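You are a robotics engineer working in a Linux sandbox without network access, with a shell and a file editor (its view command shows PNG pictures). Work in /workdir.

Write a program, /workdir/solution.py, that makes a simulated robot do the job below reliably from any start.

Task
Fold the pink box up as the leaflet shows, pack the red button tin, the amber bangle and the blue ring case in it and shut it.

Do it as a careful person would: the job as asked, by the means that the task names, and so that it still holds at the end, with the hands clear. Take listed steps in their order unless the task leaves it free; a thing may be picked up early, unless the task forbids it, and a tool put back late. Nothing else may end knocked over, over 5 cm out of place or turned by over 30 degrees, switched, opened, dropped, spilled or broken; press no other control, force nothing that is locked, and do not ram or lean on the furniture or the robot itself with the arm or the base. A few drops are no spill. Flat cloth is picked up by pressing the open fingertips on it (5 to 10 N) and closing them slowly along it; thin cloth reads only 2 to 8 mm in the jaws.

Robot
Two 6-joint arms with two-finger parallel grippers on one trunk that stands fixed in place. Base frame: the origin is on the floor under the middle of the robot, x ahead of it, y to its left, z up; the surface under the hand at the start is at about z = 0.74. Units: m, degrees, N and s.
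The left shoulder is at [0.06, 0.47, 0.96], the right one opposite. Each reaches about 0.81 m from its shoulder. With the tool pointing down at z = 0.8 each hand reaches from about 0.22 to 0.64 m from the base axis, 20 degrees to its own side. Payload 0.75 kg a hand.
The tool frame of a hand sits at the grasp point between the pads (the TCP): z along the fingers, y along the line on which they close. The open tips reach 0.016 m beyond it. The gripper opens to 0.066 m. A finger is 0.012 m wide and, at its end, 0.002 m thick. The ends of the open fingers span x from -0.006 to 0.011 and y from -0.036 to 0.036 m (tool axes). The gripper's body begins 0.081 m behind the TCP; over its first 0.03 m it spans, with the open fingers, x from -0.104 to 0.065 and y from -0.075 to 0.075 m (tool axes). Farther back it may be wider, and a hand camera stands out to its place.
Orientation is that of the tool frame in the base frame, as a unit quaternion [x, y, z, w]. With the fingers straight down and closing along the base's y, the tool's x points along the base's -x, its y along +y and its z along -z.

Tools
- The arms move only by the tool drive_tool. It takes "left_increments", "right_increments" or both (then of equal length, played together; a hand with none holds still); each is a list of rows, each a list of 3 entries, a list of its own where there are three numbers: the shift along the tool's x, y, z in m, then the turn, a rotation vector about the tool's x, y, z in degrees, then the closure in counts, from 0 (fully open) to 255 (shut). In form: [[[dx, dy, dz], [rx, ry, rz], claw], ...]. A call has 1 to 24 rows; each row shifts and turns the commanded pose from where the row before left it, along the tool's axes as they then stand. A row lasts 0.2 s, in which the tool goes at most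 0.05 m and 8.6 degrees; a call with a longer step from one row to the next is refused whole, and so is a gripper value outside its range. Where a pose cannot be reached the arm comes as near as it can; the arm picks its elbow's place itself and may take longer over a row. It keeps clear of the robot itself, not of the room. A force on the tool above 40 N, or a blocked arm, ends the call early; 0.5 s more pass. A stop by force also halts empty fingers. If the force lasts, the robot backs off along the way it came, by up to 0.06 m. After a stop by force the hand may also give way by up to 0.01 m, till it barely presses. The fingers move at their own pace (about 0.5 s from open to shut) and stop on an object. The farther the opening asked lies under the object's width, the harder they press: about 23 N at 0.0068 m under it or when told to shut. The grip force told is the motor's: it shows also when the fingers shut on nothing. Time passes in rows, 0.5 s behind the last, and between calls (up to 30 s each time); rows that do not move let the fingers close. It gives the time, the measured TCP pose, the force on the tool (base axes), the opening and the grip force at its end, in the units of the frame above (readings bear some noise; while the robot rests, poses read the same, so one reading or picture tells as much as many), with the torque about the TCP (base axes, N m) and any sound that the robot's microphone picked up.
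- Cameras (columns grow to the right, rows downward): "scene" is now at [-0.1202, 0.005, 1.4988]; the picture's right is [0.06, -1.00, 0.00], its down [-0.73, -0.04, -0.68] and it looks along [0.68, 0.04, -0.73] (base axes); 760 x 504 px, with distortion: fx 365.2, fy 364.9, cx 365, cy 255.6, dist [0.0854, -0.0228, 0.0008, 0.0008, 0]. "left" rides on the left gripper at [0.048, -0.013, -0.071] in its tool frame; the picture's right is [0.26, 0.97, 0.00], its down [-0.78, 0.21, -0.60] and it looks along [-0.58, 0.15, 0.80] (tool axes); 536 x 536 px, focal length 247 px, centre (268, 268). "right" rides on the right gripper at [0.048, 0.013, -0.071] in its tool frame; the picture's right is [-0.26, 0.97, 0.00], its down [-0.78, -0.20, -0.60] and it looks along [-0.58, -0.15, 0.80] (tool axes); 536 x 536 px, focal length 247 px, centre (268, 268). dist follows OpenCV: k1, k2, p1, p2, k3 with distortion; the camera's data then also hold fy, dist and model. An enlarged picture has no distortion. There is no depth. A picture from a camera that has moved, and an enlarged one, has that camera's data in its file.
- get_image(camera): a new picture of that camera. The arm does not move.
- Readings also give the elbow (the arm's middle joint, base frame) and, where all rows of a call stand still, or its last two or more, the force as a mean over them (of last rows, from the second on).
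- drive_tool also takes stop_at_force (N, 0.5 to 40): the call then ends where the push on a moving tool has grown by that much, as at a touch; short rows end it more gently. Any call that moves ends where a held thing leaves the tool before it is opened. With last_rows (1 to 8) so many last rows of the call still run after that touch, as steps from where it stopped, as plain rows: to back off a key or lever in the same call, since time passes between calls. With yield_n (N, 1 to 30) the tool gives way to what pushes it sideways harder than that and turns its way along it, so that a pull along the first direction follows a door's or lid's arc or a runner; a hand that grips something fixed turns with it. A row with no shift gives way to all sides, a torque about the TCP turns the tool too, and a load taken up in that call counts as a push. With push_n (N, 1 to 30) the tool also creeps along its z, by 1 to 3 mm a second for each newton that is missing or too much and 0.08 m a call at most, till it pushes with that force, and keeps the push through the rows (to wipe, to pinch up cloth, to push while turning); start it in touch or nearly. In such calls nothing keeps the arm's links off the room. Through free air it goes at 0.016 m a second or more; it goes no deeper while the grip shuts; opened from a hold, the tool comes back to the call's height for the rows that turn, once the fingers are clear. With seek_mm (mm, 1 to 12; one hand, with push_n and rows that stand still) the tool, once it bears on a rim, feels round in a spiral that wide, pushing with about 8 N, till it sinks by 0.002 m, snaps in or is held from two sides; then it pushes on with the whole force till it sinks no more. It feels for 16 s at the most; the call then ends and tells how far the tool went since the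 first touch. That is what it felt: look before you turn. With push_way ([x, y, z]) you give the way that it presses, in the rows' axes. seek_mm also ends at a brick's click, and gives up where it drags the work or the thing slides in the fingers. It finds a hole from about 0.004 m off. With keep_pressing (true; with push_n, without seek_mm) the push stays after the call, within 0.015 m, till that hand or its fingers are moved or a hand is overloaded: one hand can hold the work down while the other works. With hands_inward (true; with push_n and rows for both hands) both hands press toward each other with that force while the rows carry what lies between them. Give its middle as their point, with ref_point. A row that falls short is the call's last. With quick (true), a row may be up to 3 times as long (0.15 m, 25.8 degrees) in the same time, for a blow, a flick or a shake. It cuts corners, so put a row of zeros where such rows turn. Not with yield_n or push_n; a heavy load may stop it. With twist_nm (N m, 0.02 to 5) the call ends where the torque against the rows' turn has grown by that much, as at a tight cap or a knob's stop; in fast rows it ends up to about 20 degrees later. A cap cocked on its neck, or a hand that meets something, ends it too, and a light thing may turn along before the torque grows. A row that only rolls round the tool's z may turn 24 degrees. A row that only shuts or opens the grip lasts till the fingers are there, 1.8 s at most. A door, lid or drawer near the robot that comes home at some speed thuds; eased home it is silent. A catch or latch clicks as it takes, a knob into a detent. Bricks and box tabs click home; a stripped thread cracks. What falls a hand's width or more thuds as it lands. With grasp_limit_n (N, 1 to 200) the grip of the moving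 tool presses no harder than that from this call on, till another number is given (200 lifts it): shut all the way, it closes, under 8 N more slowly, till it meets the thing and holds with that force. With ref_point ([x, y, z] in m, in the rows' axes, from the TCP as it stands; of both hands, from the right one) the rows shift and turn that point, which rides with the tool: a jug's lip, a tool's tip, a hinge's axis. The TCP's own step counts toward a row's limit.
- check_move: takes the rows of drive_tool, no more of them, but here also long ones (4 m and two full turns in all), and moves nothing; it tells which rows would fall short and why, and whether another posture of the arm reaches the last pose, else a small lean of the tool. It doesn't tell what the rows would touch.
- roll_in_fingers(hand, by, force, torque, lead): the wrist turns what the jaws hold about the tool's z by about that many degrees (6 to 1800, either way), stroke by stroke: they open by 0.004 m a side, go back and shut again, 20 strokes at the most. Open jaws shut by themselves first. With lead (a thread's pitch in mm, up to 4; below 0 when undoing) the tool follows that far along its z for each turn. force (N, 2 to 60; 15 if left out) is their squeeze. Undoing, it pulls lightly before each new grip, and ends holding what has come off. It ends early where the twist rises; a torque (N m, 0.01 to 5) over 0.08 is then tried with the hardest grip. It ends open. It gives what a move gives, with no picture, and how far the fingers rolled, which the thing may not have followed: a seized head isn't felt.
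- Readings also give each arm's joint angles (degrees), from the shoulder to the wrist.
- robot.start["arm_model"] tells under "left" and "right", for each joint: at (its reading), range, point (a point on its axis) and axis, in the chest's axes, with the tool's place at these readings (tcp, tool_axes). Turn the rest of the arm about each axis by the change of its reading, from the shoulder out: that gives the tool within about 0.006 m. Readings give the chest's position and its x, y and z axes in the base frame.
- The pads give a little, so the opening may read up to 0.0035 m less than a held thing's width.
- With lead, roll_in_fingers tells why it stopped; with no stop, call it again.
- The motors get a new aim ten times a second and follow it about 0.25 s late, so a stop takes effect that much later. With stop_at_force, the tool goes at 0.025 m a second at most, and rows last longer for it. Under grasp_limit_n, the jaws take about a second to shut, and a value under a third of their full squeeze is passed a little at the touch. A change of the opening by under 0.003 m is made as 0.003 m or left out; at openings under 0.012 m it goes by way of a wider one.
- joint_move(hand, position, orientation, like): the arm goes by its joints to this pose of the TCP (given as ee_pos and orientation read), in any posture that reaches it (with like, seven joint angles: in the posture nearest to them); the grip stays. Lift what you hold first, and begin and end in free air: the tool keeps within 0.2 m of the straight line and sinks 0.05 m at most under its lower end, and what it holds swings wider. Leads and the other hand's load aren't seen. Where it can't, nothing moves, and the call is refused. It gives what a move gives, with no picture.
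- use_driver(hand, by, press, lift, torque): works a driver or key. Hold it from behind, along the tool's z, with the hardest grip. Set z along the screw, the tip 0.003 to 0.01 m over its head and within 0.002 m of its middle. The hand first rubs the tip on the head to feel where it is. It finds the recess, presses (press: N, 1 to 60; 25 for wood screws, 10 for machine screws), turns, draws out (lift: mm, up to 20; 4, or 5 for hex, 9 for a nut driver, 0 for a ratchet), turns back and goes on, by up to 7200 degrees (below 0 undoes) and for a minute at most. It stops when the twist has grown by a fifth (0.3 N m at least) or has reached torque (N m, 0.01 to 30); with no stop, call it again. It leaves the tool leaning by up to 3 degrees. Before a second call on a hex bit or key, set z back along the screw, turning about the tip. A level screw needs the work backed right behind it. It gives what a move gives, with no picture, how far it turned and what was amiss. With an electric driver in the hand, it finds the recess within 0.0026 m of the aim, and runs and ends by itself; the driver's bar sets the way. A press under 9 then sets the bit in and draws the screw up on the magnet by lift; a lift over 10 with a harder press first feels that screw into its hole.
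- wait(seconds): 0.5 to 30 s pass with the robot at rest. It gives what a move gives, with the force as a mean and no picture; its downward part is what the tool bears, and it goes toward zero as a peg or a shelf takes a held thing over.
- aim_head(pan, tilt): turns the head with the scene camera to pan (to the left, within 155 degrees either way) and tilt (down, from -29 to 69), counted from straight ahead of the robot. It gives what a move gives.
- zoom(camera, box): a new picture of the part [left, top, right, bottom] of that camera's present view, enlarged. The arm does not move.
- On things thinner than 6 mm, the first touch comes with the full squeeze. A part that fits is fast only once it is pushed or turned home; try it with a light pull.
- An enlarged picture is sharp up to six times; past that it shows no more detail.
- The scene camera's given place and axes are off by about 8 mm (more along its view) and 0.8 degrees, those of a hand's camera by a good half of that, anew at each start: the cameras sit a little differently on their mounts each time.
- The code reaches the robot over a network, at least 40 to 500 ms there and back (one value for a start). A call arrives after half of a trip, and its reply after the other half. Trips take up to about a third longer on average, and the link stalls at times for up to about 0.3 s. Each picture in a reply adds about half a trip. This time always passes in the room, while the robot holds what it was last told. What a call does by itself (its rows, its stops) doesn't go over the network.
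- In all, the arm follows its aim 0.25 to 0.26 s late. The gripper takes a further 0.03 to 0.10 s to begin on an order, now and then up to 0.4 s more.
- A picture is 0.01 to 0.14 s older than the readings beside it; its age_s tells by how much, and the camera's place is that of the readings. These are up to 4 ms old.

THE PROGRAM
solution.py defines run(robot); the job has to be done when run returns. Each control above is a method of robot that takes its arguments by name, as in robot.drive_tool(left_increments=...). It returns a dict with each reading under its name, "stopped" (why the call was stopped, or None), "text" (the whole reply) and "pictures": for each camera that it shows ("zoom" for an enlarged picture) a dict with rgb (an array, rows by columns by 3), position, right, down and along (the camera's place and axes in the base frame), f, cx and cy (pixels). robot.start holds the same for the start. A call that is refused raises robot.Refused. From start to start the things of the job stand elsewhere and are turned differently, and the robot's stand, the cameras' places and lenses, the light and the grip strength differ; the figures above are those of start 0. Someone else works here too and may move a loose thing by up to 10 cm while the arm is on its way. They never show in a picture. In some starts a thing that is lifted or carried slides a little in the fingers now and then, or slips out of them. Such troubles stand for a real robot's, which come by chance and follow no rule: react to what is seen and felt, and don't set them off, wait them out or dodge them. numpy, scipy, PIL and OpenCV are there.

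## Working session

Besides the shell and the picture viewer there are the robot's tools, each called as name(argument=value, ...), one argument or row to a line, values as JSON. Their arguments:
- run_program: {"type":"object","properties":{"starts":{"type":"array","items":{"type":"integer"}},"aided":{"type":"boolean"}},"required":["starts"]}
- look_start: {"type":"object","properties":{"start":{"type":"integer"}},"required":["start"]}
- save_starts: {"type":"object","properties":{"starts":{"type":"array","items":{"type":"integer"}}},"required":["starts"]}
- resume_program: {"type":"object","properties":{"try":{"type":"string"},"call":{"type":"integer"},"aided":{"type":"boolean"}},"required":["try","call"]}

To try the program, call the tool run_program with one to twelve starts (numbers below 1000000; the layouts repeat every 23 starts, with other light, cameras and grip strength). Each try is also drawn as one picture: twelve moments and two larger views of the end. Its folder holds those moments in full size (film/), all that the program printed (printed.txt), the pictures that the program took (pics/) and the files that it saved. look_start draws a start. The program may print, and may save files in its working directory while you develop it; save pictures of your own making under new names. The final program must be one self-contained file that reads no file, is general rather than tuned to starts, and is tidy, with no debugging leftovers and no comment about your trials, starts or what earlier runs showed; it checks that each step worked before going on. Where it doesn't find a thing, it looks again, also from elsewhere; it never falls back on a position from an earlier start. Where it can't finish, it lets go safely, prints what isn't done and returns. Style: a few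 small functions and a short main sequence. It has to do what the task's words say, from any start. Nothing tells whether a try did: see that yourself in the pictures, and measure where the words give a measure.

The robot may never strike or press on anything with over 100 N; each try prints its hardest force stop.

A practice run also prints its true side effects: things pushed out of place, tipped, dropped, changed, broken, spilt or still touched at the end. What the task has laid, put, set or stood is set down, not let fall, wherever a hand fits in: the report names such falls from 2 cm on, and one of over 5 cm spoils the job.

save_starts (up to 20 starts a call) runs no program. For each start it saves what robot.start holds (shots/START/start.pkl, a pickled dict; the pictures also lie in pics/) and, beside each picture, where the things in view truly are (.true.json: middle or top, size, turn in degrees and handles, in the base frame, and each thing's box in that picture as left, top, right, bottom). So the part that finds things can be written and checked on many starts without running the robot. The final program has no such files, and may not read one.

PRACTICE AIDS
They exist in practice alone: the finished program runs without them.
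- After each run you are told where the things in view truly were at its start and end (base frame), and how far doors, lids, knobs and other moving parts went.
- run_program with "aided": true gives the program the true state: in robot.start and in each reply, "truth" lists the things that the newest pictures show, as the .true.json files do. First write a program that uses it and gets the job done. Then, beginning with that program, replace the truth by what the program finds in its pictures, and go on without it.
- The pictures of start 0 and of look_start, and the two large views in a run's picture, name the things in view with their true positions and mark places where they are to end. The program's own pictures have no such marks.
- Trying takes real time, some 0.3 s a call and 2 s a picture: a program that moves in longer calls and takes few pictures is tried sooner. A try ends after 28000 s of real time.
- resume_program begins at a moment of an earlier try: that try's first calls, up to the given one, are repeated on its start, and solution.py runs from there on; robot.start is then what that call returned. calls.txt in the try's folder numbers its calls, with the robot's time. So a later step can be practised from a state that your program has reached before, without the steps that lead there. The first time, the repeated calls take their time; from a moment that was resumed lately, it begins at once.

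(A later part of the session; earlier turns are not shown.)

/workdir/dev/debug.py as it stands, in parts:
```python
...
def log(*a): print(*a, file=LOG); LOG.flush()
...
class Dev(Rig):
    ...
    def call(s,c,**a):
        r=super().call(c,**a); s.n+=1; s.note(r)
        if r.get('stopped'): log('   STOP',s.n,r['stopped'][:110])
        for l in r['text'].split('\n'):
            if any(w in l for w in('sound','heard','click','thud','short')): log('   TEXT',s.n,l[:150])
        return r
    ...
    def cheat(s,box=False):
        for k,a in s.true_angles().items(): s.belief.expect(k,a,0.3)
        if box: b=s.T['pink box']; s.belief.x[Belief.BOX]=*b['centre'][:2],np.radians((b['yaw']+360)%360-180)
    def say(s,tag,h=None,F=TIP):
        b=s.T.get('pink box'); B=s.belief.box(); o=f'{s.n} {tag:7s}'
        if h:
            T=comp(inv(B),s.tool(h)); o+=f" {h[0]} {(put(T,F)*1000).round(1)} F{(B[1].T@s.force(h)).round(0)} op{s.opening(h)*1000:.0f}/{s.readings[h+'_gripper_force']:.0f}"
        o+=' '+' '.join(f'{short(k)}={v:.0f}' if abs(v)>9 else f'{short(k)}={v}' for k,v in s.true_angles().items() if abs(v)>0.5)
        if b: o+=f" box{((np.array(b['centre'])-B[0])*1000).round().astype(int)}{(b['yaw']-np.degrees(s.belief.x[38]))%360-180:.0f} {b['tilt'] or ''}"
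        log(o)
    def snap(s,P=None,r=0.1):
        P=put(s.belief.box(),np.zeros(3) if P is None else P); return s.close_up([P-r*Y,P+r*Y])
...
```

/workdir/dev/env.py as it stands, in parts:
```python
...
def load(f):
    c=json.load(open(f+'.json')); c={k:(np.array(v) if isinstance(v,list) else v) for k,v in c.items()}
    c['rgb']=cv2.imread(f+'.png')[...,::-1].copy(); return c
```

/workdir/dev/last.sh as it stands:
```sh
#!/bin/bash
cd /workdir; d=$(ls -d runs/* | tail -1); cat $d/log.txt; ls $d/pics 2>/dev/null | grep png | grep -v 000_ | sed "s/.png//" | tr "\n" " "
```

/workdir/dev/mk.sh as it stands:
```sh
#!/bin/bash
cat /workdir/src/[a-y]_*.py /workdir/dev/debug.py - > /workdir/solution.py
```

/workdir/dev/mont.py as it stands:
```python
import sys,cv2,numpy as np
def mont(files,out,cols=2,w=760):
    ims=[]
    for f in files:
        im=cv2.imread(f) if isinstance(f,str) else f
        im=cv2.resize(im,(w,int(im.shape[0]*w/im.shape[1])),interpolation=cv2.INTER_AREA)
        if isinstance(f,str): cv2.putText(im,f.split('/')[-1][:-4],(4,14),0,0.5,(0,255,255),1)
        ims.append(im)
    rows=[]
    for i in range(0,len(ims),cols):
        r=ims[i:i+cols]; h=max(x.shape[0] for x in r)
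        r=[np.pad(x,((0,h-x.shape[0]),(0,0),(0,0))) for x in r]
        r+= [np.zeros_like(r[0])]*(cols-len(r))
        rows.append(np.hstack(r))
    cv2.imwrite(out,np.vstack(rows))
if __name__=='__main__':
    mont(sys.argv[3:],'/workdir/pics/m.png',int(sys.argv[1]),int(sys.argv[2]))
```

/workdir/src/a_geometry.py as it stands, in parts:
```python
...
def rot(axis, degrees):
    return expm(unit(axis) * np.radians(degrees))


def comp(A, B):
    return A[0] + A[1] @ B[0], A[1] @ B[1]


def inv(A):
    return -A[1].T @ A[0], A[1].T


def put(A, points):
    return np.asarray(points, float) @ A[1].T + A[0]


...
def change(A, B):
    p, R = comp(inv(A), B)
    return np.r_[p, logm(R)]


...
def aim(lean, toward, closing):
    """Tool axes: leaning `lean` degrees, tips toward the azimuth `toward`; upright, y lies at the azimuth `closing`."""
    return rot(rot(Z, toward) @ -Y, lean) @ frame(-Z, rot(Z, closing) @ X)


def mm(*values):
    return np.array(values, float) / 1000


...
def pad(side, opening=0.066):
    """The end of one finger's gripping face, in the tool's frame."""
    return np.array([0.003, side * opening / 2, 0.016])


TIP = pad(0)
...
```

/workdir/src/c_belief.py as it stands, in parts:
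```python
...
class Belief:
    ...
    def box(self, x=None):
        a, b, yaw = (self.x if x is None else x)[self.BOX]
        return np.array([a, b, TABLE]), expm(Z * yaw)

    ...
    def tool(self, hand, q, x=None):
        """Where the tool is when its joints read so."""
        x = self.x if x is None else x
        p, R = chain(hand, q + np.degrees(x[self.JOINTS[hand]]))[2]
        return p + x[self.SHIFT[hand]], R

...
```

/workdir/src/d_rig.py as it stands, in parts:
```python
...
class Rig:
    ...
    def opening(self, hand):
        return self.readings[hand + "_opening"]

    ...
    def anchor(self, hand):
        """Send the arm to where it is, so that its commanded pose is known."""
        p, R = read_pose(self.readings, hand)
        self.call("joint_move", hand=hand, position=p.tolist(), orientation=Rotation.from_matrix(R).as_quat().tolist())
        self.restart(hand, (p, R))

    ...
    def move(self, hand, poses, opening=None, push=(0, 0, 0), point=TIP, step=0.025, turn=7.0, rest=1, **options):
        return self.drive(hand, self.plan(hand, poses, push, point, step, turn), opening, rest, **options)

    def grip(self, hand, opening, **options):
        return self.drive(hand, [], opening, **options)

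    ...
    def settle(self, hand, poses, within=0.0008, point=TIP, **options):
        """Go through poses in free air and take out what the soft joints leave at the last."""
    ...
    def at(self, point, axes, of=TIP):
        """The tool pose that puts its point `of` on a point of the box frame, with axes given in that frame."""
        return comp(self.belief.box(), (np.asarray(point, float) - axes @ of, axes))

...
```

```bash
cd /workdir && sed -i 's#; ls $d/pics.*#; ls $d/pics 2>/dev/null | grep png | grep -v 000_ | sed "s/.png//" | tr "\\n" " "#' dev/last.sh; dev/last.sh
```

```text
21 over    r [-142.8  -40.3    2.7] F[0. 1. 1.] op66/0  box[-3  1  1]0 
22 down    r [-143.6  -42.1   -1.3] F[ 1. -1. 12.] op66/0  box[-3  1  1]0 
22 down    r [-77.7 -42.    1.5] F[ 1. -1. 12.] op66/0  box[-3  1  1]0 
23 shut    r [-139.4  -41.6   -1.1] F[-2. -1. 11.] op55/6  box[-5  1  1]0 
23 shut    r [-84.3 -40.9   1.2] F[-2. -1. 11.] op55/6  box[-5  1  1]0 
24 b-2     r [-139.4  -41.7   -0.7] F[ 2.  1. 22.] op55/6  box[-5  1  1]0 
25 b0      r [-139.1  -41.7    1.6] F[-1. -3. 20.] op55/6 near=2.9 box[-5  1  1]0 
26 b3      r [-138.8  -41.6    4.3] F[-2. -3. 21.] op55/6 near=5.9 box[-5  1  1]0 
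27 b6      r [-138.5  -41.8    6.9] F[-2. -2. 22.] op55/5 near=8.9 box[-5  1  1]0 
28 b10     r [-138.2  -41.4   10.5] F[-2. -5. 23.] op55/5 near=13 box[-5  1  1]0 
29 b15     r [-136.7  -41.6   14.8] F[-3. -5. 23.] op54/7 near=18 box[-5  1  1]0 
30 b20     r [-135.2  -41.4   18.8] F[-5. -6. 23.] op54/6 near=23 box[-5  1  1]0 
31 b25     r [-133.1  -41.4   23. ] F[-6. -8. 25.] op54/5 near=28 box[-5  1  1]0 
32 b30     r [-130.8  -41.2   27. ] F[-6. -7. 26.] op54/4 near=33 box[-5  2  1]0 
33 b35     r [-128.3  -41.2   30.7] F[-8. -9. 27.] op53/6 near=38 box[-4  2  1]0 
34 b40     r [-125.1  -41.    34.1] F[-7. -9. 30.] op53/4 near=43 box[-4  2  1]0 
35 b45     r [-121.8  -40.7   37.4] F[ -8. -10.  30.] op53/6 near=48 box[-4  2  1]0 
   TEXT 36 right hand out of reach, approached as far as the arm can: row 1 (row 1: joint 2 at its end (1 is at the shoulder); short by 0.003 m and 4.0 degrees)
36 b50     r [-121.2  -40.6   37.9] F[-7. -8. 29.] op53/5 near=48 box[-4  2  1]0 
37 b40     r [-127.7  -40.6   30.7] F[-0.  2. 18.] op52/5 near=38 box[-4  2  1]0 
38 b30     r [-132.3  -40.6   23.4] F[ 1.  4. 16.] op52/5 near=28 box[-4  2  1]0 
39 b20     r [-135.7  -40.7   15.4] F[ 3.  7. 12.] op53/6 near=18 box[-4  2  1]0 
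40 b10     r [-137.9  -41.4    6.5] F[ 3.  6. 11.] op50/5 near=10 box[-4  2  4]0 2
   STOP 41 stopped in row 3 (right hand): the held thing left the tool; the commanded pose is now the measured one
41 b0      r [-138.8  -41.6   -1.2] F[-1. -2.  3.] op47/4 near=8.9 back=2.6 nW=1.1 box[-5  2 14]0 9
43 off     r [-114.1  -36.2   58.2] F[-1.  1. -2.] op66/0 near=17 nW=1.1 box[5 2 1]0 
== mark end call 43 t 85.5
```

```bash
cd /workdir && cp runs/020_start5/state_end.pkl dev/state.pkl && python3 - <<'E'
s=open('dev/debug.py').read()
s=s.replace("    def say(s","    def track(s,off=(-0.003,0.001)):\n        s.cheat(True); s.belief.x[36:38]-=off\n    def say(s")
open('dev/debug.py','w').write(s)
E
dev/mk.sh <<'E'
def main(g):
    g.track()
    h='right'; g.move(h,[g.at(mm(-160,-40,70),aim(0,0,180))],0); g.anchor(h)
    h='left'; T=g.at(mm(50,55,5),aim(32,-110,180),pad(0))
    g.move(h,[(T[0]+0.04*Z,T[1])]); g.settle(h,[(T[0]+0.004*Z,T[1])]); g.move(h,[T],push=-8*Z,rest=2); g.say('hold',h)
    h='right'; v=-40; R=aim(25,0,180); F=pad(0)
    def P(a,r=0.047):
        d=rot(Y,a)@-X; n=rot(Y,a)@-Z
        return g.at(mm(-86.3,v,1)+r*d+0.003*n,R,F)
    g.move(h,[g.at(mm(-160,v,40),R,F),g.at(mm(-150,v,4),R,F),g.at(mm(-133,v,5),R,F)]); g.say('under',h)
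    last=15
    for a in (40,60,80,100,120,135):
        g.move(h,[P(x,0.042) for x in np.arange(last,a+1,5)],rest=2); g.say(f'a{a}',h)
        last=max(a-50,15); g.move(h,[P(x,0.042) for x in np.arange(a,last-1,-5)],rest=2); g.say(f' back',h)
    g.call('wait',seconds=20); g.say('wait'); g.snap()
E
```

```text
(no output)
```

resume_program(
  try="020_start5",
  call=43,
  aided=true,
)

```text
start 5: the program ran to its end; ended at 165 s after 23 calls; force stops 0; side effects: flat box is still touched; picture: runs/021_start5/film.png
truly, at the start (base frame, m): pink box middle [0.416, -0.016, 0.741], turned 178.0 degrees; red button tin middle [0.443, 0.259, 0.749], turned -97.0 degrees; pink box inside top [0.416, -0.017, 0.742], turned 178.0 degrees; amber bangle middle [0.56, 0.279, 0.749], turned -93.0 degrees; blue ring case middle [0.59, 0.191, 0.752], turned 130.0 degrees; pink box right side middle [0.303, -0.012, 0.741], turned to -0.0 degrees (shut 90.0, open 0.0); pink box right back ear middle [0.3, -0.114, 0.741], turned to 0.0 degrees (shut 90.0, open 0.0); pink box inner wall middle [0.421, 0.144, 0.741], turned to -0.0 degrees (shut 90.0, open 0.0); small folded orange t-shirt middle [0.44, 0.485, 0.771], turned -89.0 degrees; pink box wall top middle [0.42, 0.115, 0.741], turned to -0.0 degrees (shut 90.0, open 0.0); pink box right front ear middle [0.307, 0.09, 0.741], turned to -0.0 degrees (shut 90.0, open 0.0); pink box back wall middle [0.412, -0.118, 0.741], turned to -0.0 degrees (shut 90.0, open 0.0); pink box right lid wing middle [0.307, -0.215, 0.741], turned to 0.0 degrees (shut 90.0, open 0.0); small folded blue t-shirt middle [0.443, 0.489, 0.75], turned -91.0 degrees; pink box front wall middle [0.419, 0.086,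 0.741], turned to -0.0 degrees (shut 90.0, open 0.0); pink box lid middle [0.409, -0.215, 0.741], turned to 0.0 degrees (shut 90.0, open 0.0)
truly, at the end (base frame, m): pink box middle [0.425, -0.016, 0.741], turned 178.0 degrees; red button tin middle [0.443, 0.259, 0.749], turned -97.0 degrees; pink box inside top [0.425, -0.017, 0.743], turned 178.0 degrees; amber bangle middle [0.56, 0.279, 0.749], turned -93.0 degrees; blue ring case middle [0.59, 0.191, 0.752], turned 130.0 degrees; pink box front wall middle [0.429, 0.086, 0.741], turned to 0.2 degrees (shut 90.0, open 0.0); pink box left front ear middle [0.541, 0.082, 0.741], turned to 0.0 degrees (shut 90.0, open 0.0); pink box wall top middle [0.43, 0.115, 0.741], turned to -0.0 degrees (shut 90.0, open 0.0); pink box left side middle [0.538, -0.02, 0.741], turned to 0.0 degrees (shut 90.0, open 0.0); pink box right side middle [0.314, -0.011, 0.749], turned to 17.2 degrees (shut 90.0, open 0.0); pink box inner wall middle [0.431, 0.144, 0.741], turned to -0.0 degrees (shut 90.0, open 0.0); pink box right back ear middle [0.31, -0.113, 0.749], turned to 0.0 degrees (shut 90.0, open 0.0); pink box right front ear middle [0.318, 0.09, 0.749], turned to 0.0 degrees (shut 90.0, open 0.0); pink box back wall middle [0.421, -0.118, 0.741], turned to -0.0 degrees (shut 90.0, open 0.0); pink box left back ear middle [0.534, -0.121, 0.741], turned to 0.0 degrees (shut 90.0, open 0.0); pink box right lid wing middle [0.315, -0.215, 0.742], turned to 1.1 degrees (shut 90.0, open 0.0)
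truly, parts that move: pink box right side turns from 90 (shut) to 0 (open) degrees: -0 at the start, -0 to 48.5 on the way, 17.2 at the end; pink box right back ear turns from 90 (shut) to 0 (open) degrees: 0 at the start, 0 to 0 on the way, 0 at the end; pink box inner wall turns from 90 (shut) to 0 (open) degrees: -0 at the start, -0 to -0 on the way, -0 at the end; pink box wall top turns from 90 (shut) to 0 (open) degrees: -0 at the start, -0 to -0 on the way, -0 at the end; pink box right front ear turns from 90 (shut) to 0 (open) degrees: -0 at the start, -0 to -0 on the way, 0 at the end; pink box back wall turns from 90 (shut) to 0 (open) degrees: -0 at the start, -0 to 2.6 on the way, -0 at the end; pink box right lid wing turns from 90 (shut) to 0 (open) degrees: 0 at the start, 0 to 1.1 on the way, 1.1 at the end; pink box front wall turns from 90 (shut) to 0 (open) degrees: -0 at the start, -0 to 0.2 on the way, 0.2 at the end
```

```bash
cd /workdir && dev/last.sh
```

```text
51 hold    l [50.7 54.4 10. ] F[-7.  4. 20.] op65/0 near=17 nW=1.1 box[-3  0  1]0 
   TEXT 52 right hand out of reach, approached as far as the arm can: row 5 (row 5: the arm would meet the robot's body; short by 0.017 m and 1.0 degrees)
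52 under   r [-159.9  -39.    42.4] F[0. 1. 1.] op0/26 near=17 nW=1.1 box[-3  0  1]0 
53 a40     r [-148.3  -42.8   58.9] F[-1. -1. -2.] op0/26 near=17 nW=1.1 box[-3  0  1]0 
54  back   r [-156.5  -43.4   42.8] F[-0.  1.  1.] op0/25 near=17 nW=1.1 box[-3  0  1]0 
55 a60     r [-137.4  -41.9   68.9] F[ 1.  0. -2.] op0/26 near=17 nW=1.1 box[-3  0  1]0 
56  back   r [-156.1  -44.2   42.9] F[1. 2. 2.] op0/26 near=17 nW=1.1 box[-2  0  1]0 
57 a80     r [-124.4  -43.6   73.6] F[-0. -1. -1.] op0/26 near=17 nW=1.1 box[-2  0  1]0 
58  back   r [-151.9  -44.4   52.9] F[-0.  0.  0.] op0/26 near=17 nW=1.1 box[-2  0  1]0 
59 a100    r [-109.7  -42.9   75. ] F[-1. -3.  0.] op0/26 near=17 nW=1.1 box[-2  0  1]0 
60  back   r [-142.4  -43.6   64.6] F[0. 1. 2.] op0/26 near=17 nW=1.1 box[-2  0  1]0 
61 a120    r [-95.6 -42.9  71.3] F[-2. -3.  1.] op0/26 near=17 nW=1.1 box[-2  0  1]0 
62  back   r [-129.1  -41.9   72.2] F[ 1.  3. -2.] op0/26 near=17 nW=1.1 box[-2  0  1]0 
63 a135    r [-86.5 -42.2  64.9] F[-1. -3.  2.] op0/26 near=17 nW=1.1 box[-2  0  1]0 
64  back   r [-119.5  -41.6   75.8] F[ 1.  4. -1.] op0/26 near=17 nW=1.1 box[-2  0  1]0 
65 wait    near=17 nW=1.1 box[-2  0  1]0 
== mark end call 66 t 164.4
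090_zoom 
```

```bash
cd /workdir && dev/mk.sh <<'E'
def main(g):
    g.track()
    h='right'; g.move(h,[g.at(mm(-120,-40,70),aim(0,0,180))]); g.anchor(h)
    h='left'; T=g.at(mm(-20,165,5),aim(32,-90,180),pad(0))
    g.move(h,[(T[0]+0.04*Z,T[1])]); g.settle(h,[(T[0]+0.004*Z,T[1])]); g.move(h,[T],push=-8*Z,rest=2); g.say('hold',h)
    h='right'; v=0; R=aim(10,0,180); F=pad(1)
    def P(a,r=0.052,low=0.014):
        d=rot(Y,a)@-X
        return g.at(mm(-86.3,v,1)+r*d-low*Z,R,F)
    g.move(h,[g.at(mm(-145,v,40),R,F),g.at(mm(-143,v,3),R,F),g.at(mm(-131,v,3),R,F)]); g.say('under',h,F)
    last=20
    for a in (40,60,80,100,120,135):
        g.move(h,[P(x,0.047,0.01) for x in np.arange(last,a+1,5)],rest=2); g.say(f'a{a}',h,F)
        last=max(a-50,15); g.move(h,[P(x,0.047,0.01) for x in np.arange(a,last-1,-5)],rest=2); g.say(f' back',h,F)
    g.call('wait',seconds=20); g.say('wait'); g.snap()
E
```

```text
(no output)
```

resume_program(
  try="020_start5",
  call=43,
  aided=true,
)

```text
start 5: the program ran to its end; ended at 164 s after 23 calls; force stops 0; side effects: flat box inner is still touched; flat box right side is still touched; picture: runs/022_start5/film.png
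truly, at the start (base frame, m): pink box middle [0.416, -0.016, 0.741], turned 178.0 degrees; red button tin middle [0.443, 0.259, 0.749], turned -97.0 degrees; pink box inside top [0.416, -0.017, 0.742], turned 178.0 degrees; amber bangle middle [0.56, 0.279, 0.749], turned -93.0 degrees; blue ring case middle [0.59, 0.191, 0.752], turned 130.0 degrees; pink box right side middle [0.303, -0.012, 0.741], turned to -0.0 degrees (shut 90.0, open 0.0); pink box right back ear middle [0.3, -0.114, 0.741], turned to 0.0 degrees (shut 90.0, open 0.0); pink box inner wall middle [0.421, 0.144, 0.741], turned to -0.0 degrees (shut 90.0, open 0.0); small folded orange t-shirt middle [0.44, 0.485, 0.771], turned -89.0 degrees; pink box wall top middle [0.42, 0.115, 0.741], turned to -0.0 degrees (shut 90.0, open 0.0); pink box right front ear middle [0.307, 0.09, 0.741], turned to -0.0 degrees (shut 90.0, open 0.0); pink box back wall middle [0.412, -0.118, 0.741], turned to -0.0 degrees (shut 90.0, open 0.0); pink box right lid wing middle [0.307, -0.215, 0.741], turned to 0.0 degrees (shut 90.0, open 0.0); small folded blue t-shirt middle [0.443, 0.489, 0.75], turned -91.0 degrees; pink box front wall middle [0.419, 0.086, 0.741], turned to -0.0 degrees (shut 90.0, open 0.0); pink box lid middle [0.409, -0.215, 0.741], turned to 0.0 degrees (shut 90.0, open 0.0)
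truly, at the end (base frame, m): pink box middle [0.425, -0.015, 0.741], turned 178.0 degrees; red button tin middle [0.443, 0.259, 0.749], turned -97.0 degrees; pink box inside top [0.425, -0.017, 0.743], turned 178.0 degrees; amber bangle middle [0.56, 0.279, 0.749], turned -93.0 degrees; blue ring case middle [0.59, 0.191, 0.752], turned 130.0 degrees; pink box inner wall middle [0.429, 0.145, 0.741], turned to 0.1 degrees (shut 90.0, open 0.0); pink box right side middle [0.334, -0.013, 0.767], turned to 80.7 degrees (shut 90.0, open 0.0); pink box wall top middle [0.428, 0.116, 0.741], turned to -0.1 degrees (shut 90.0, open 0.0); pink box front wall middle [0.428, 0.087, 0.741], turned to -0.0 degrees (shut 90.0, open 0.0); pink box right front ear middle [0.337, 0.089, 0.767], turned to 0.0 degrees (shut 90.0, open 0.0); pink box right back ear middle [0.332, -0.114, 0.767], turned to 0.0 degrees (shut 90.0, open 0.0); pink box back wall middle [0.422, -0.117, 0.741], turned to -0.0 degrees (shut 90.0, open 0.0); pink box left front ear middle [0.54, 0.084, 0.741], turned to 0.2 degrees (shut 90.0, open 0.0); pink box left side middle [0.538, -0.018, 0.741], turned to -0.0 degrees (shut 90.0, open 0.0); pink box right lid wing middle [0.317, -0.215, 0.742], turned to 1.1 degrees (shut 90.0, open 0.0); pink box lid middle [0.42, -0.215, 0.741], turned to 0.0 degrees (shut 90.0, open 0.0)
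truly, parts that move: pink box right side turns from 90 (shut) to 0 (open) degrees: -0 at the start, -0 to 133.9 on the way, 80.7 at the end; pink box right back ear turns from 90 (shut) to 0 (open) degrees: 0 at the start, 0 to 0 on the way, 0 at the end; pink box inner wall turns from 90 (shut) to 0 (open) degrees: -0 at the start, -0 to 1.1 on the way, 0.1 at the end; pink box wall top turns from 90 (shut) to 0 (open) degrees: -0 at the start, -0.1 to 1 on the way, -0.1 at the end; pink box right front ear turns from 90 (shut) to 0 (open) degrees: -0 at the start, -0 to -0 on the way, 0 at the end; pink box back wall turns from 90 (shut) to 0 (open) degrees: -0 at the start, -1.6 to -0 on the way, -0 at the end; pink box right lid wing turns from 90 (shut) to 0 (open) degrees: 0 at the start, 0 to 1.1 on the way, 1.1 at the end; pink box front wall turns from 90 (shut) to 0 (open) degrees: -0 at the start, -0.8 to 0.2 on the way, -0 at the end
```

```bash
cd /workdir && dev/last.sh
```

```text
51 hold    l [-20.8 167.2   5.2] F[-1.  0. 16.] op66/0 near=17 nW=1.1 box[-3  1  1]0 
52 under   r [-131.8   -0.6    2.5] F[-3. -4.  1.] op66/0 near=18 nW=1.1 box[-3  1  1]0 
53 a40     r [-127.2   -0.    17.9] F[-1.  0. -3.] op66/0 near=32 back=-1.2 nW=1.1 box[-3  1  3]0 1
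54  back   r [-130.8    0.     2.7] F[0. 1. 2.] op66/0 near=23 nW=1.1 box[-3  1  1]0 
55 a60     r [-119.     3.3   30.1] F[-4. -5. -0.] op66/0 near=46 inner=1.1 top=1.0 back=-1.6 nW=1.1 box[-3  1  6]0 2
56  back   r [-130.3    0.2    2.9] F[0. 1. 1.] op66/0 near=23 nW=1.1 front=-0.6 box[-3  1  2]0 
57 a80     r [-105.1    3.9   35.5] F[-5. -5.  1.] op66/0 near=64 back=-1.5 nW=1.1 box[-2  1  3]0 1
58  back   r [-126.4    0.2   14.4] F[1. 1. 1.] op66/0 near=31 nW=1.1 front=-0.8 box[-2  1  2]0 
59 a100    r [-88.7   4.8  36.3] F[-5. -5.  1.] op66/0 near=84 nW=1.1 box[-2  1  1]0 
60  back   r [-115.9   -0.6   25.8] F[ 3.  5. -2.] op66/0 near=49 nW=1.1 box[-2  1  1]0 
61 a120    r [-70.8   4.4  33.5] F[-5. -4.  2.] op66/0 near=113 nW=1.1 box[-2  1  1]0 
62  back   r [-101.7   -1.3   34. ] F[ 3.  5. -1.] op66/0 near=68 nW=1.1 box[-2  1  1]0 
63 a135    r [-59.8   2.9  26.2] F[-4. -4.  3.] op66/0 near=134 nW=1.1 box[-2  1  1]0 
64  back   r [-91.1  -0.8  36.6] F[ 3.  6. -1.] op66/0 near=81 nW=1.1 box[-2  1  1]0 
65 wait    near=81 nW=1.1 box[-2  1  1]0 
== mark end call 66 t 163.7
091_zoom 
```

```bash
cd /workdir && cp runs/022_start5/state_end.pkl dev/state.pkl && dev/mk.sh <<'E'
def main(g):
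    h='right'; v=0; R=aim(10,0,180); F=pad(1)
    def P(a,r=0.047,low=0.01):
        d=rot(Y,a)@-X
        return g.at(mm(-86.3,v,1)+r*d-low*Z,R,F)
    def back(a): g.move(h,[P(x) for x in np.arange(a,50,-5)]+[g.at(mm(-135,v,30),R,F)],rest=2); g.say(f' back',h,F)
    back(85); g.call('wait',seconds=10); g.say('wait')
    for a,t in ((135,0),(135,20),(135,0)):
        g.move(h,[P(x) for x in np.arange(60,a+1,5)],rest=2); g.say(f'a{a}',h,F)
        if t: g.call('wait',seconds=t); g.say('wait')
        back(a)
    for u,z in((-55,12),(-55,5)):
        g.move(h,[P(x) for x in np.arange(60,136,5)]+[g.at(mm(u,v,z),R,F)],rest=2); g.say(f'z{z}',h,F); back(135)
    g.call('wait',seconds=20); g.say('wait'); g.snap()
E
```

```text
(no output)
```

resume_program(
  try="022_start5",
  call=66,
  aided=true,
)

```text
start 5: the program ran to its end; ended at 268 s after 15 calls; force stops 0; side effects: flat box inner is still touched; picture: runs/023_start5/film.png
truly, at the start (base frame, m): pink box middle [0.416, -0.016, 0.741], turned 178.0 degrees; red button tin middle [0.443, 0.259, 0.749], turned -97.0 degrees; pink box inside top [0.416, -0.017, 0.742], turned 178.0 degrees; amber bangle middle [0.56, 0.279, 0.749], turned -93.0 degrees; blue ring case middle [0.59, 0.191, 0.752], turned 130.0 degrees; pink box right side middle [0.303, -0.012, 0.741], turned to -0.0 degrees (shut 90.0, open 0.0); pink box right back ear middle [0.3, -0.114, 0.741], turned to 0.0 degrees (shut 90.0, open 0.0); pink box inner wall middle [0.421, 0.144, 0.741], turned to -0.0 degrees (shut 90.0, open 0.0); small folded orange t-shirt middle [0.44, 0.485, 0.771], turned -89.0 degrees; pink box wall top middle [0.42, 0.115, 0.741], turned to -0.0 degrees (shut 90.0, open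 0.0); pink box right front ear middle [0.307, 0.09, 0.741], turned to -0.0 degrees (shut 90.0, open 0.0); pink box back wall middle [0.412, -0.118, 0.741], turned to -0.0 degrees (shut 90.0, open 0.0); pink box right lid wing middle [0.307, -0.215, 0.741], turned to 0.0 degrees (shut 90.0, open 0.0); small folded blue t-shirt middle [0.443, 0.489, 0.75], turned -91.0 degrees; pink box front wall middle [0.419, 0.086, 0.741], turned to -0.0 degrees (shut 90.0, open 0.0); pink box lid middle [0.409, -0.215, 0.741], turned to 0.0 degrees (shut 90.0, open 0.0)
truly, at the end (base frame, m): pink box middle [0.425, -0.015, 0.741], turned 179.0 degrees; red button tin middle [0.443, 0.259, 0.749], turned -97.0 degrees; pink box inside top [0.425, -0.017, 0.743], turned 179.0 degrees; amber bangle middle [0.56, 0.279, 0.749], turned -93.0 degrees; blue ring case middle [0.59, 0.191, 0.752], turned 130.0 degrees; pink box inner wall middle [0.429, 0.145, 0.741], turned to 0.1 degrees (shut 90.0, open 0.0); pink box right side middle [0.336, -0.013, 0.767], turned to 84.1 degrees (shut 90.0, open 0.0); pink box wall top middle [0.429, 0.116, 0.741], turned to -0.1 degrees (shut 90.0, open 0.0); pink box front wall middle [0.428, 0.087, 0.741], turned to -0.0 degrees (shut 90.0, open 0.0); pink box right front ear middle [0.339, 0.089, 0.767], turned to -0.8 degrees (shut 90.0, open 0.0); pink box right back ear middle [0.333, -0.114, 0.767], turned to -0.7 degrees (shut 90.0, open 0.0); pink box left front ear middle [0.54, 0.084, 0.741], turned to 0.2 degrees (shut 90.0, open 0.0); pink box back wall middle [0.423, -0.117, 0.741], turned to -0.0 degrees (shut 90.0, open 0.0); pink box right lid wing middle [0.318, -0.215, 0.742], turned to 1.1 degrees (shut 90.0, open 0.0);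 pink box left side middle [0.538, -0.018, 0.741], turned to -0.0 degrees (shut 90.0, open 0.0); pink box lid middle [0.42, -0.215, 0.741], turned to 0.0 degrees (shut 90.0, open 0.0)
truly, parts that move: pink box right side turns from 90 (shut) to 0 (open) degrees: -0 at the start, -0 to 143.7 on the way, 84.1 at the end; pink box right back ear turns from 90 (shut) to 0 (open) degrees: 0 at the start, -7.5 to 0 on the way, -0.7 at the end; pink box inner wall turns from 90 (shut) to 0 (open) degrees: -0 at the start, -0 to 1.1 on the way, 0.1 at the end; pink box wall top turns from 90 (shut) to 0 (open) degrees: -0 at the start, -0.1 to 1 on the way, -0.1 at the end; pink box right front ear turns from 90 (shut) to 0 (open) degrees: -0 at the start, -7.4 to -0 on the way, -0.8 at the end; pink box back wall turns from 90 (shut) to 0 (open) degrees: -0 at the start, -1.6 to -0 on the way, -0 at the end; pink box right lid wing turns from 90 (shut) to 0 (open) degrees: 0 at the start, 0 to 1.1 on the way, 1.1 at the end; pink box front wall turns from 90 (shut) to 0 (open) degrees: -0 at the start, -0.8 to 0.2 on the way, -0 at the end
```

```bash
cd /workdir && dev/last.sh
```

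```text
67  back   r [-135.5   -1.5   29. ] F[ 2.  5. -2.] op66/0 near=70 nW=1.1 box[-2  1  1]0 
68 wait    near=70 nW=1.1 box[-2  1  1]0 
69 a135    r [-58.3   1.   25.8] F[-4. -5.  3.] op66/0 near=136 nW=1.1 box[-2  1  1]0 
70  back   r [-136.6   -2.4   30.1] F[ 1.  5. -2.] op66/0 near=75 nBE=-0.7 nFE=-0.7 nW=1.1 box[-2  1  1]0 
71 a135    r [-58.2   0.2  25.9] F[-4. -4.  2.] op66/0 near=136 nBE=-0.7 nFE=-0.7 nW=1.1 box[-2  1  1]0 
72 wait    near=138 nBE=-2.2 nFE=-2.1 nW=1.1 box[-2  1  1]0 
73  back   r [-135.2   -3.7   30.3] F[ 2.  5. -2.] op66/0 near=82 nBE=-1.2 nFE=-1.3 nW=1.1 box[-2  1  1]0 
74 a135    r [-57.8  -1.3  25.9] F[-4. -5.  3.] op66/0 near=136 nBE=-1.2 nFE=-1.2 nW=1.1 box[-2  1  1]0 
75  back   r [-135.2   -4.4   29.9] F[ 3.  5. -1.] op66/0 near=82 nBE=-1.2 nFE=-1.2 nW=1.1 box[-2  1  1]0 
76 z12     r [-57.1  -0.8  21.7] F[-2. -3. 11.] op66/0 near=142 nBE=-5.7 nFE=-5.7 nW=1.1 box[-2  1  1]0 
77  back   r [-136.    -4.5   30.8] F[ 2.  4. -1.] op66/0 near=83 nBE=-1.1 nFE=-0.9 nW=1.1 box[-2  1  1]1 
78 z5      r [-56.6  -0.3  20.8] F[-4. -5. 18.] op66/0 near=144 nBE=-7.5 nFE=-7.4 nW=1.1 box[-2  1  1]1 
79  back   r [-136.4   -6.3   30.4] F[ 3.  4. -1.] op66/0 near=84 nBE=-0.7 nFE=-0.8 nW=1.1 box[-2  1  1]1 
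80 wait    near=84 nBE=-0.7 nFE=-0.8 nW=1.1 box[-2  1  1]1 
== mark end call 81 t 267.8
092_zoom 113_zoom 
```

```bash
cd /workdir && cat > dev/t7.py <<'E'
import json,glob,numpy as np
for s in range(12):
    T={}
    for f in glob.glob(f'/workdir/shots/{s}/pics/*.true.json'):
        for t in json.load(open(f))['things']: T[t['name']]=t
    b=T['pink box']; o=f"{s:2d} box {b['centre'][0]:.3f} {b['centre'][1]:.3f} {(b['yaw']+360)%360-180:4.0f} |"
    for k in ('red button tin','amber bangle','blue ring case'):
        o+=f" ({T[k]['centre'][0]:.2f},{T[k]['centre'][1]:.2f})" if k in T else ' ?'
    for k,t in T.items():
        if not k.startswith(('pink box','red b','amber','blue r')) or 'leaf' in k: o+=f" | {k[-14:]} {t.get('centre',t.get('top'))[:2]} {t.get('yaw')}"
    print(o)
E
python3 dev/t7.py; python3 dev/mont.py 4 480 $(for s in 0 1 2 3 4 5 6 7 8 9 10 11; do echo shots/$s/pics/000_scene.png; done)
```

```text
 0 box 0.363 -0.201    1 | (0.34,0.09) (0.49,0.15) (0.35,0.23)
 1 box 0.304 -0.015   10 | (0.30,0.26) (0.47,0.14) (0.48,0.23) | orange t-shirt [0.34, 0.435] -89.0 | d blue t-shirt [0.343, 0.439] -91.0
 2 box 0.380 -0.098  -10 | (0.36,0.23) (0.57,0.21) (0.43,0.23) | orange t-shirt [0.39, 0.435] -89.0 | d blue t-shirt [0.393, 0.439] -91.0
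 3 box 0.356 -0.045   10 | (0.51,0.16) (0.28,0.20) (0.37,0.27)
 4 box 0.416 -0.112    5 | (0.42,0.15) (0.57,0.06) (0.32,0.21)
 5 box 0.416 -0.016   -2 | (0.44,0.26) (0.56,0.28) (0.59,0.19) | orange t-shirt [0.44, 0.485] -89.0 | d blue t-shirt [0.443, 0.489] -91.0
 6 box 0.276 0.052  -12 | (0.52,0.30) (0.30,0.30) (0.40,0.32) | orange t-shirt [0.34, 0.485] -89.0 | d blue t-shirt [0.343, 0.489] -91.0
 7 box 0.395 -0.124  -27 | (0.48,0.18) (0.60,0.21) (0.32,0.16)
 8 box 0.379 -0.226   -8 | (0.47,0.17) (0.49,0.08) (0.33,0.04) | orange t-shirt [0.39, 0.335] -89.0 | d blue t-shirt [0.393, 0.339] -91.0
 9 box 0.479 -0.169   30 | (0.59,0.02) (0.39,0.12) (0.59,0.19)
10 box 0.334 -0.114  -10 | (0.31,0.13) (0.54,0.18) (0.41,0.18) | orange t-shirt [0.39, 0.435] -89.0 | d blue t-shirt [0.393, 0.439] -91.0
11 box 0.398 -0.001  -30 | (0.27,0.16) (0.63,0.32) (0.35,0.34)
```

View /workdir/pics/m.png

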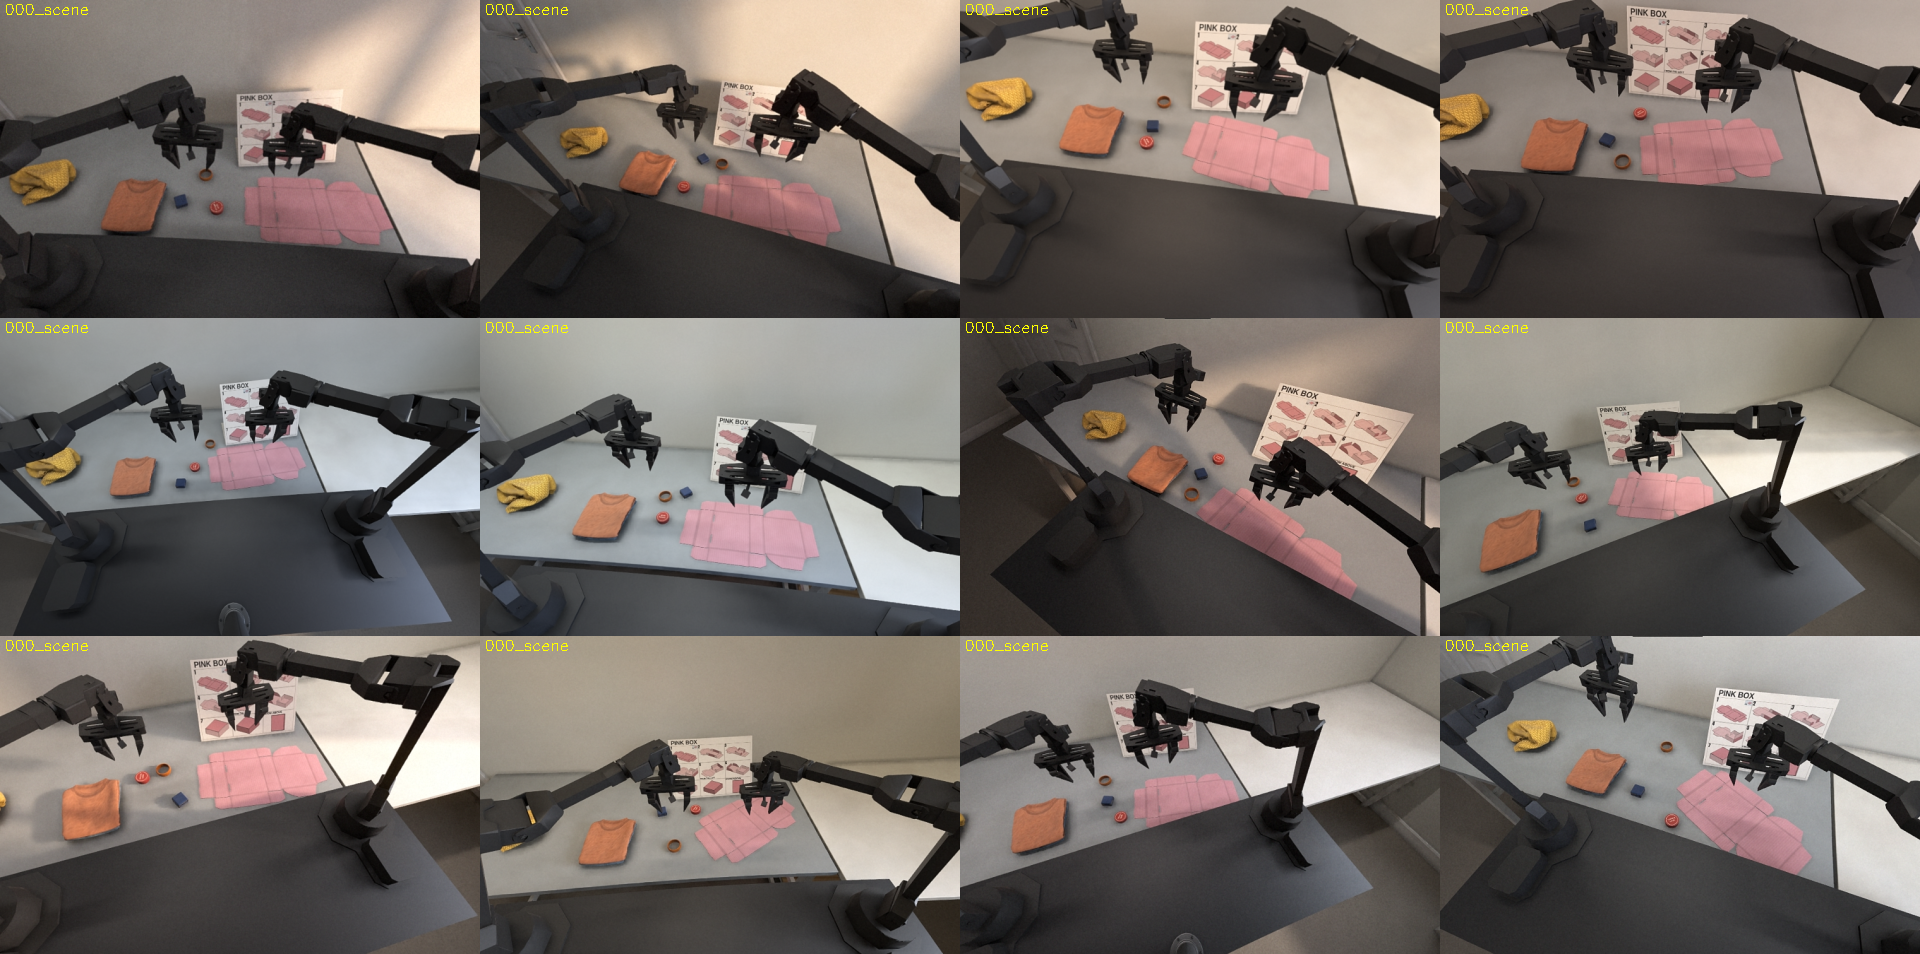

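```bash
cd /workdir && cp runs/017_start5/state_cal.pkl dev/state.pkl && dev/mk.sh <<'E'
import re
def chk(g,h,poses):
    P=[g.arms[h].command]+poses
    r=g.robot.check_move(**{h+'_increments':[[d[:3].tolist(),np.degrees(d[3:]).tolist(),g.arms[h].claw] for d in (change(a,b) for a,b in zip(P,P[1:]))]})
    return r['text']
def main(g):
    h='right'; D=[]; first=1
    for op in (0.066,0):
      g.grip(h,op)
      for z in (0.742,0.78):
        for l,t,c in [(0,0,90),(0,0,180),(0,0,135),(0,0,0),(0,0,-90),(20,0,180),(20,0,90),(35,0,90),(35,0,180),(30,90,180),(30,90,0),(20,180,180),(20,180,90),(20,0,-90)]:
            R=aim(l,t,c); xs=np.arange(0.385,0.15,-0.01); 
            T=lambda x:(np.array([x,-0.1,z])-R@TIP,R)
            txt=chk(g,h,[T(x) for x in xs])
            if first: log(txt[:600]); first=0
            m=re.findall(r"row (\d+)[^()]*?(meet[^;]*|joint[^;]*|stretched)",txt)
            log(op,z,l,t,c,[(round(xs[int(a)-1],3),b[:22]) for a,b in m[:1]])
    # other hand
    g.move('left',[(np.array([0.38,0.05,0.85]),aim(0,0,90))])
    for c in (90,180):
        ys=np.arange(-0.2,0.03,0.01); log(chk(g,h,[(np.array([0.38,y,0.85]),aim(0,0,c)) for y in ys])[:300])
E
```

```text
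(no output)
```

resume_program(
  try="017_start5",
  call=19,
  aided=true,
)

```text
start 5: the program ran to its end; ended at 69 s after 61 calls; force stops 0; side effects: none; picture: runs/024_start5/film.png
truly, at the start (base frame, m): pink box middle [0.416, -0.016, 0.741], turned 178.0 degrees; red button tin middle [0.443, 0.259, 0.749], turned -97.0 degrees; pink box inside top [0.416, -0.017, 0.742], turned 178.0 degrees; amber bangle middle [0.56, 0.279, 0.749], turned -93.0 degrees; blue ring case middle [0.59, 0.191, 0.752], turned 130.0 degrees; pink box right side middle [0.303, -0.012, 0.741], turned to -0.0 degrees (shut 90.0, open 0.0); pink box right back ear middle [0.3, -0.114, 0.741], turned to 0.0 degrees (shut 90.0, open 0.0); pink box inner wall middle [0.421, 0.144, 0.741], turned to -0.0 degrees (shut 90.0, open 0.0); small folded orange t-shirt middle [0.44, 0.485, 0.771], turned -89.0 degrees; pink box wall top middle [0.42, 0.115, 0.741], turned to -0.0 degrees (shut 90.0, open 0.0); pink box right front ear middle [0.307, 0.09, 0.741], turned to -0.0 degrees (shut 90.0, open 0.0); pink box back wall middle [0.412, -0.118, 0.741], turned to -0.0 degrees (shut 90.0, open 0.0); pink box right lid wing middle [0.307, -0.215, 0.741], turned to 0.0 degrees (shut 90.0, open 0.0); small folded blue t-shirt middle [0.443, 0.489, 0.75], turned -91.0 degrees; pink box front wall middle [0.419, 0.086, 0.741], turned to -0.0 degrees (shut 90.0, open 0.0); pink box lid middle [0.409, -0.215, 0.741], turned to 0.0 degrees (shut 90.0, open 0.0)
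truly, at the end (base frame, m): pink box middle [0.416, -0.016, 0.741], turned 178.0 degrees; red button tin middle [0.443, 0.259, 0.749], turned -97.0 degrees; pink box inside top [0.416, -0.017, 0.742], turned 178.0 degrees; amber bangle middle [0.56, 0.279, 0.749], turned -93.0 degrees; blue ring case middle [0.59, 0.191, 0.752], turned 130.0 degrees; pink box front wall middle [0.419, 0.086, 0.741], turned to -0.0 degrees (shut 90.0, open 0.0); pink box wall top middle [0.42, 0.115, 0.741], turned to -0.0 degrees (shut 90.0, open 0.0); pink box right front ear middle [0.307, 0.09, 0.741], turned to -0.0 degrees (shut 90.0, open 0.0); pink box right side middle [0.303, -0.012, 0.741], turned to -0.0 degrees (shut 90.0, open 0.0); pink box inner wall middle [0.421, 0.144, 0.741], turned to -0.0 degrees (shut 90.0, open 0.0); pink box left front ear middle [0.531, 0.083, 0.741], turned to -0.0 degrees (shut 90.0, open 0.0); pink box left side middle [0.528, -0.019, 0.741], turned to -0.0 degrees (shut 90.0, open 0.0); pink box back wall middle [0.412, -0.118, 0.741], turned to -0.0 degrees (shut 90.0, open 0.0); pink box right back ear middle [0.3, -0.114, 0.741], turned to 0.0 degrees (shut 90.0, open 0.0); pink box right lid wing middle [0.307, -0.215, 0.741], turned to 0.0 degrees (shut 90.0, open 0.0); pink box lid flap middle [0.406, -0.308, 0.741], turned to 0.0 degrees (shut 90.0, open 0.0)
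truly, parts that move: pink box right side turns from 90 (shut) to 0 (open) degrees: -0 at the start, -0 to -0 on the way, -0 at the end; pink box right back ear turns from 90 (shut) to 0 (open) degrees: 0 at the start, 0 to 0 on the way, 0 at the end; pink box inner wall turns from 90 (shut) to 0 (open) degrees: -0 at the start, -0 to -0 on the way, -0 at the end; pink box wall top turns from 90 (shut) to 0 (open) degrees: -0 at the start, -0 to -0 on the way, -0 at the end; pink box right front ear turns from 90 (shut) to 0 (open) degrees: -0 at the start, -0 to -0 on the way, -0 at the end; pink box back wall turns from 90 (shut) to 0 (open) degrees: -0 at the start, -0 to -0 on the way, -0 at the end; pink box right lid wing turns from 90 (shut) to 0 (open) degrees: 0 at the start, 0 to 0 on the way, 0 at the end; pink box front wall turns from 90 (shut) to 0 (open) degrees: -0 at the start, -0 to -0 on the way, -0 at the end
```

```bash
cd /workdir && dev/last.sh
```

```text
right hand would fall short: row 17, 18, 19, 20, 21, 22, 23, 24 (row 17: the arm would meet the robot's body; short by 0.01 m and 0.0 degrees; no clear posture reaches the last pose from here)
0.066 0.742 0 0 90 [(np.float64(0.225), "meet the robot's body")]
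0.066 0.742 0 0 180 [(np.float64(0.245), "meet the robot's body")]
0.066 0.742 0 0 135 [(np.float64(0.235), "meet the robot's body")]
0.066 0.742 0 0 0 [(np.float64(0.245), "meet the robot's body")]
0.066 0.742 0 0 -90 [(np.float64(0.195), "meet the robot's body")]
0.066 0.742 20 0 180 [(np.float64(0.275), "meet the robot's body")]
0.066 0.742 20 0 90 [(np.float64(0.265), "meet the robot's body")]
0.066 0.742 35 0 90 [(np.float64(0.275), "meet the robot's body")]
0.066 0.742 35 0 180 [(np.float64(0.295), "meet the robot's body")]
0.066 0.742 30 90 180 [(np.float64(0.245), "meet the robot's body")]
0.066 0.742 30 90 0 [(np.float64(0.245), "meet the robot's body")]
0.066 0.742 20 180 180 [(np.float64(0.205), "meet the robot's body")]
0.066 0.742 20 180 90 [(np.float64(0.175), "meet the robot's body")]
0.066 0.742 20 0 -90 [(np.float64(0.325), "meet the robot's body")]
0.066 0.78 0 0 90 [(np.float64(0.185), "meet the robot's body")]
0.066 0.78 0 0 180 [(np.float64(0.225), "meet the robot's body")]
0.066 0.78 0 0 135 [(np.float64(0.225), "meet the robot's body")]
0.066 0.78 0 0 0 [(np.float64(0.225), "meet the robot's body")]
0.066 0.78 0 0 -90 [(np.float64(0.195), "meet the robot's body")]
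0.066 0.78 20 0 180 [(np.float64(0.255), "meet the robot's body")]
0.066 0.78 20 0 90 [(np.float64(0.215), "meet the robot's body")]
0.066 0.78 35 0 90 [(np.float64(0.275), "meet the robot's body")]
0.066 0.78 35 0 180 [(np.float64(0.295), "meet the robot's body")]
0.066 0.78 30 90 180 [(np.float64(0.225), "meet the robot's body")]
0.066 0.78 30 90 0 [(np.float64(0.225), "meet the robot's body")]
0.066 0.78 20 180 180 [(np.float64(0.205), "meet the robot's body")]
0.066 0.78 20 180 90 [(np.float64(0.175), "meet the robot's body")]
0.066 0.78 20 0 -90 [(np.float64(0.225), "meet the robot's body")]
0 0.742 0 0 90 [(np.float64(0.225), "meet the robot's body")]
0 0.742 0 0 180 [(np.float64(0.245), "meet the robot's body")]
0 0.742 0 0 135 [(np.float64(0.235), "meet the robot's body")]
0 0.742 0 0 0 [(np.float64(0.245), "meet the robot's body")]
0 0.742 0 0 -90 [(np.float64(0.195), "meet the robot's body")]
0 0.742 20 0 180 [(np.float64(0.275), "meet the robot's body")]
0 0.742 20 0 90 [(np.float64(0.265), "meet the robot's body")]
0 0.742 35 0 90 [(np.float64(0.275), "meet the robot's body")]
0 0.742 35 0 180 [(np.float64(0.295), "meet the robot's body")]
0 0.742 30 90 180 [(np.float64(0.245), "meet the robot's body")]
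0 0.742 30 90 0 [(np.float64(0.245), "meet the robot's body")]
0 0.742 20 180 180 [(np.float64(0.175), "meet the robot's body")]
0 0.742 20 180 90 [(np.float64(0.175), "meet the robot's body")]
0 0.742 20 0 -90 [(np.float64(0.325), "meet the robot's body")]
0 0.78 0 0 90 [(np.float64(0.185), "meet the robot's body")]
0 0.78 0 0 180 [(np.float64(0.195), "meet the robot's body")]
0 0.78 0 0 135 [(np.float64(0.205), "meet the robot's body")]
0 0.78 0 0 0 [(np.float64(0.195), "meet the robot's body")]
0 0.78 0 0 -90 [(np.float64(0.195), "meet the robot's body")]
0 0.78 20 0 180 [(np.float64(0.215), "meet the robot's body")]
0 0.78 20 0 90 [(np.float64(0.215), "meet the robot's body")]
0 0.78 35 0 90 [(np.float64(0.275), "meet the robot's body")]
0 0.78 35 0 180 [(np.float64(0.295), "meet the robot's body")]
0 0.78 30 90 180 [(np.float64(0.195), "meet the robot's body")]
0 0.78 30 90 0 [(np.float64(0.195), "meet the robot's body")]
0 0.78 20 180 180 [(np.float64(0.175), "meet the robot's body")]
0 0.78 20 180 90 [(np.float64(0.175), "meet the robot's body")]
0 0.78 20 0 -90 [(np.float64(0.225), "meet the robot's body")]
right hand would fall short: row 20, 21, 22, 23 (row 20: the arm would meet the other arm; short by 0.013 m and 0.0 degrees; no clear posture reaches the last pose from here; it does with the tool turned by [11.0, -11.0, 0.0] degrees about the base axes)
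right hand would fall short: row 16, 17, 18, 19, 20, 21, 22, 23 (row 16: the arm would meet the other arm; short by 0.004 m and 0.0 degrees; no clear posture reaches the last pose from here; it does with the tool turned by [0.0, -30.0, 0.0] degrees about the base axes)
== mark end call 22 t 67.7
```

```bash
cd /workdir && dev/mk.sh <<'E'
def main(g):
    h='right'; v=-212; U=-82.3
    def P(b,u,z,op): return g.at(mm(u,v,z),aim(b,180,180),pad(-1,op))
    g.move(h,[g.at(mm(-100,v,80),aim(0,0,180))])
    for k in range(3):
        op=0.066; u0=U+(16 if k==0 else 12)
        g.move(h,[P(-2,u0,60,op)],op); g.settle(h,[P(-2,u0,6,op)])
        g.move(h,[P(-2,u0,2.5,op)],push=-3*Z,point=pad(0.3 if k==0 else -1)); g.say('down',h,pad(-1))
        if k: g.move(h,[P(-1,u0,2,op)],push=-12*Z,point=pad(-1))
        g.grip(h,0,grasp_limit_n=7 if k==0 else 12,rest=3); op=g.opening(h); g.say('shut',h,pad(-1,op))
        for b in (0,10,20,30,40,47):
            u=put(comp(inv(g.belief.box()),g.tool(h)),pad(-1,op))[0]*1000
            g.move(h,[P(b,u,2,op)],push=-12*Z,point=pad(-1,op)); op=g.opening(h); g.say(f'b{b}',h,pad(-1,op))
        for t in (3,3,6): g.call('wait',seconds=t)
        g.move(h,[P(47,u,2,op)],0.066,push=-3*Z,point=pad(-1,op),grasp_limit_n=200) if 0 else None
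        g.move(h,[P(30,u,2,op)],push=-8*Z,point=pad(-1,op)); g.say('b30',h,pad(-1,op))
        g.move(h,[P(20,u,12,op)],0.066,grasp_limit_n=200); g.move(h,[P(0,u0,60,0.066)]); g.say('off',h)
        g.track()
E
```

```text
(no output)
```

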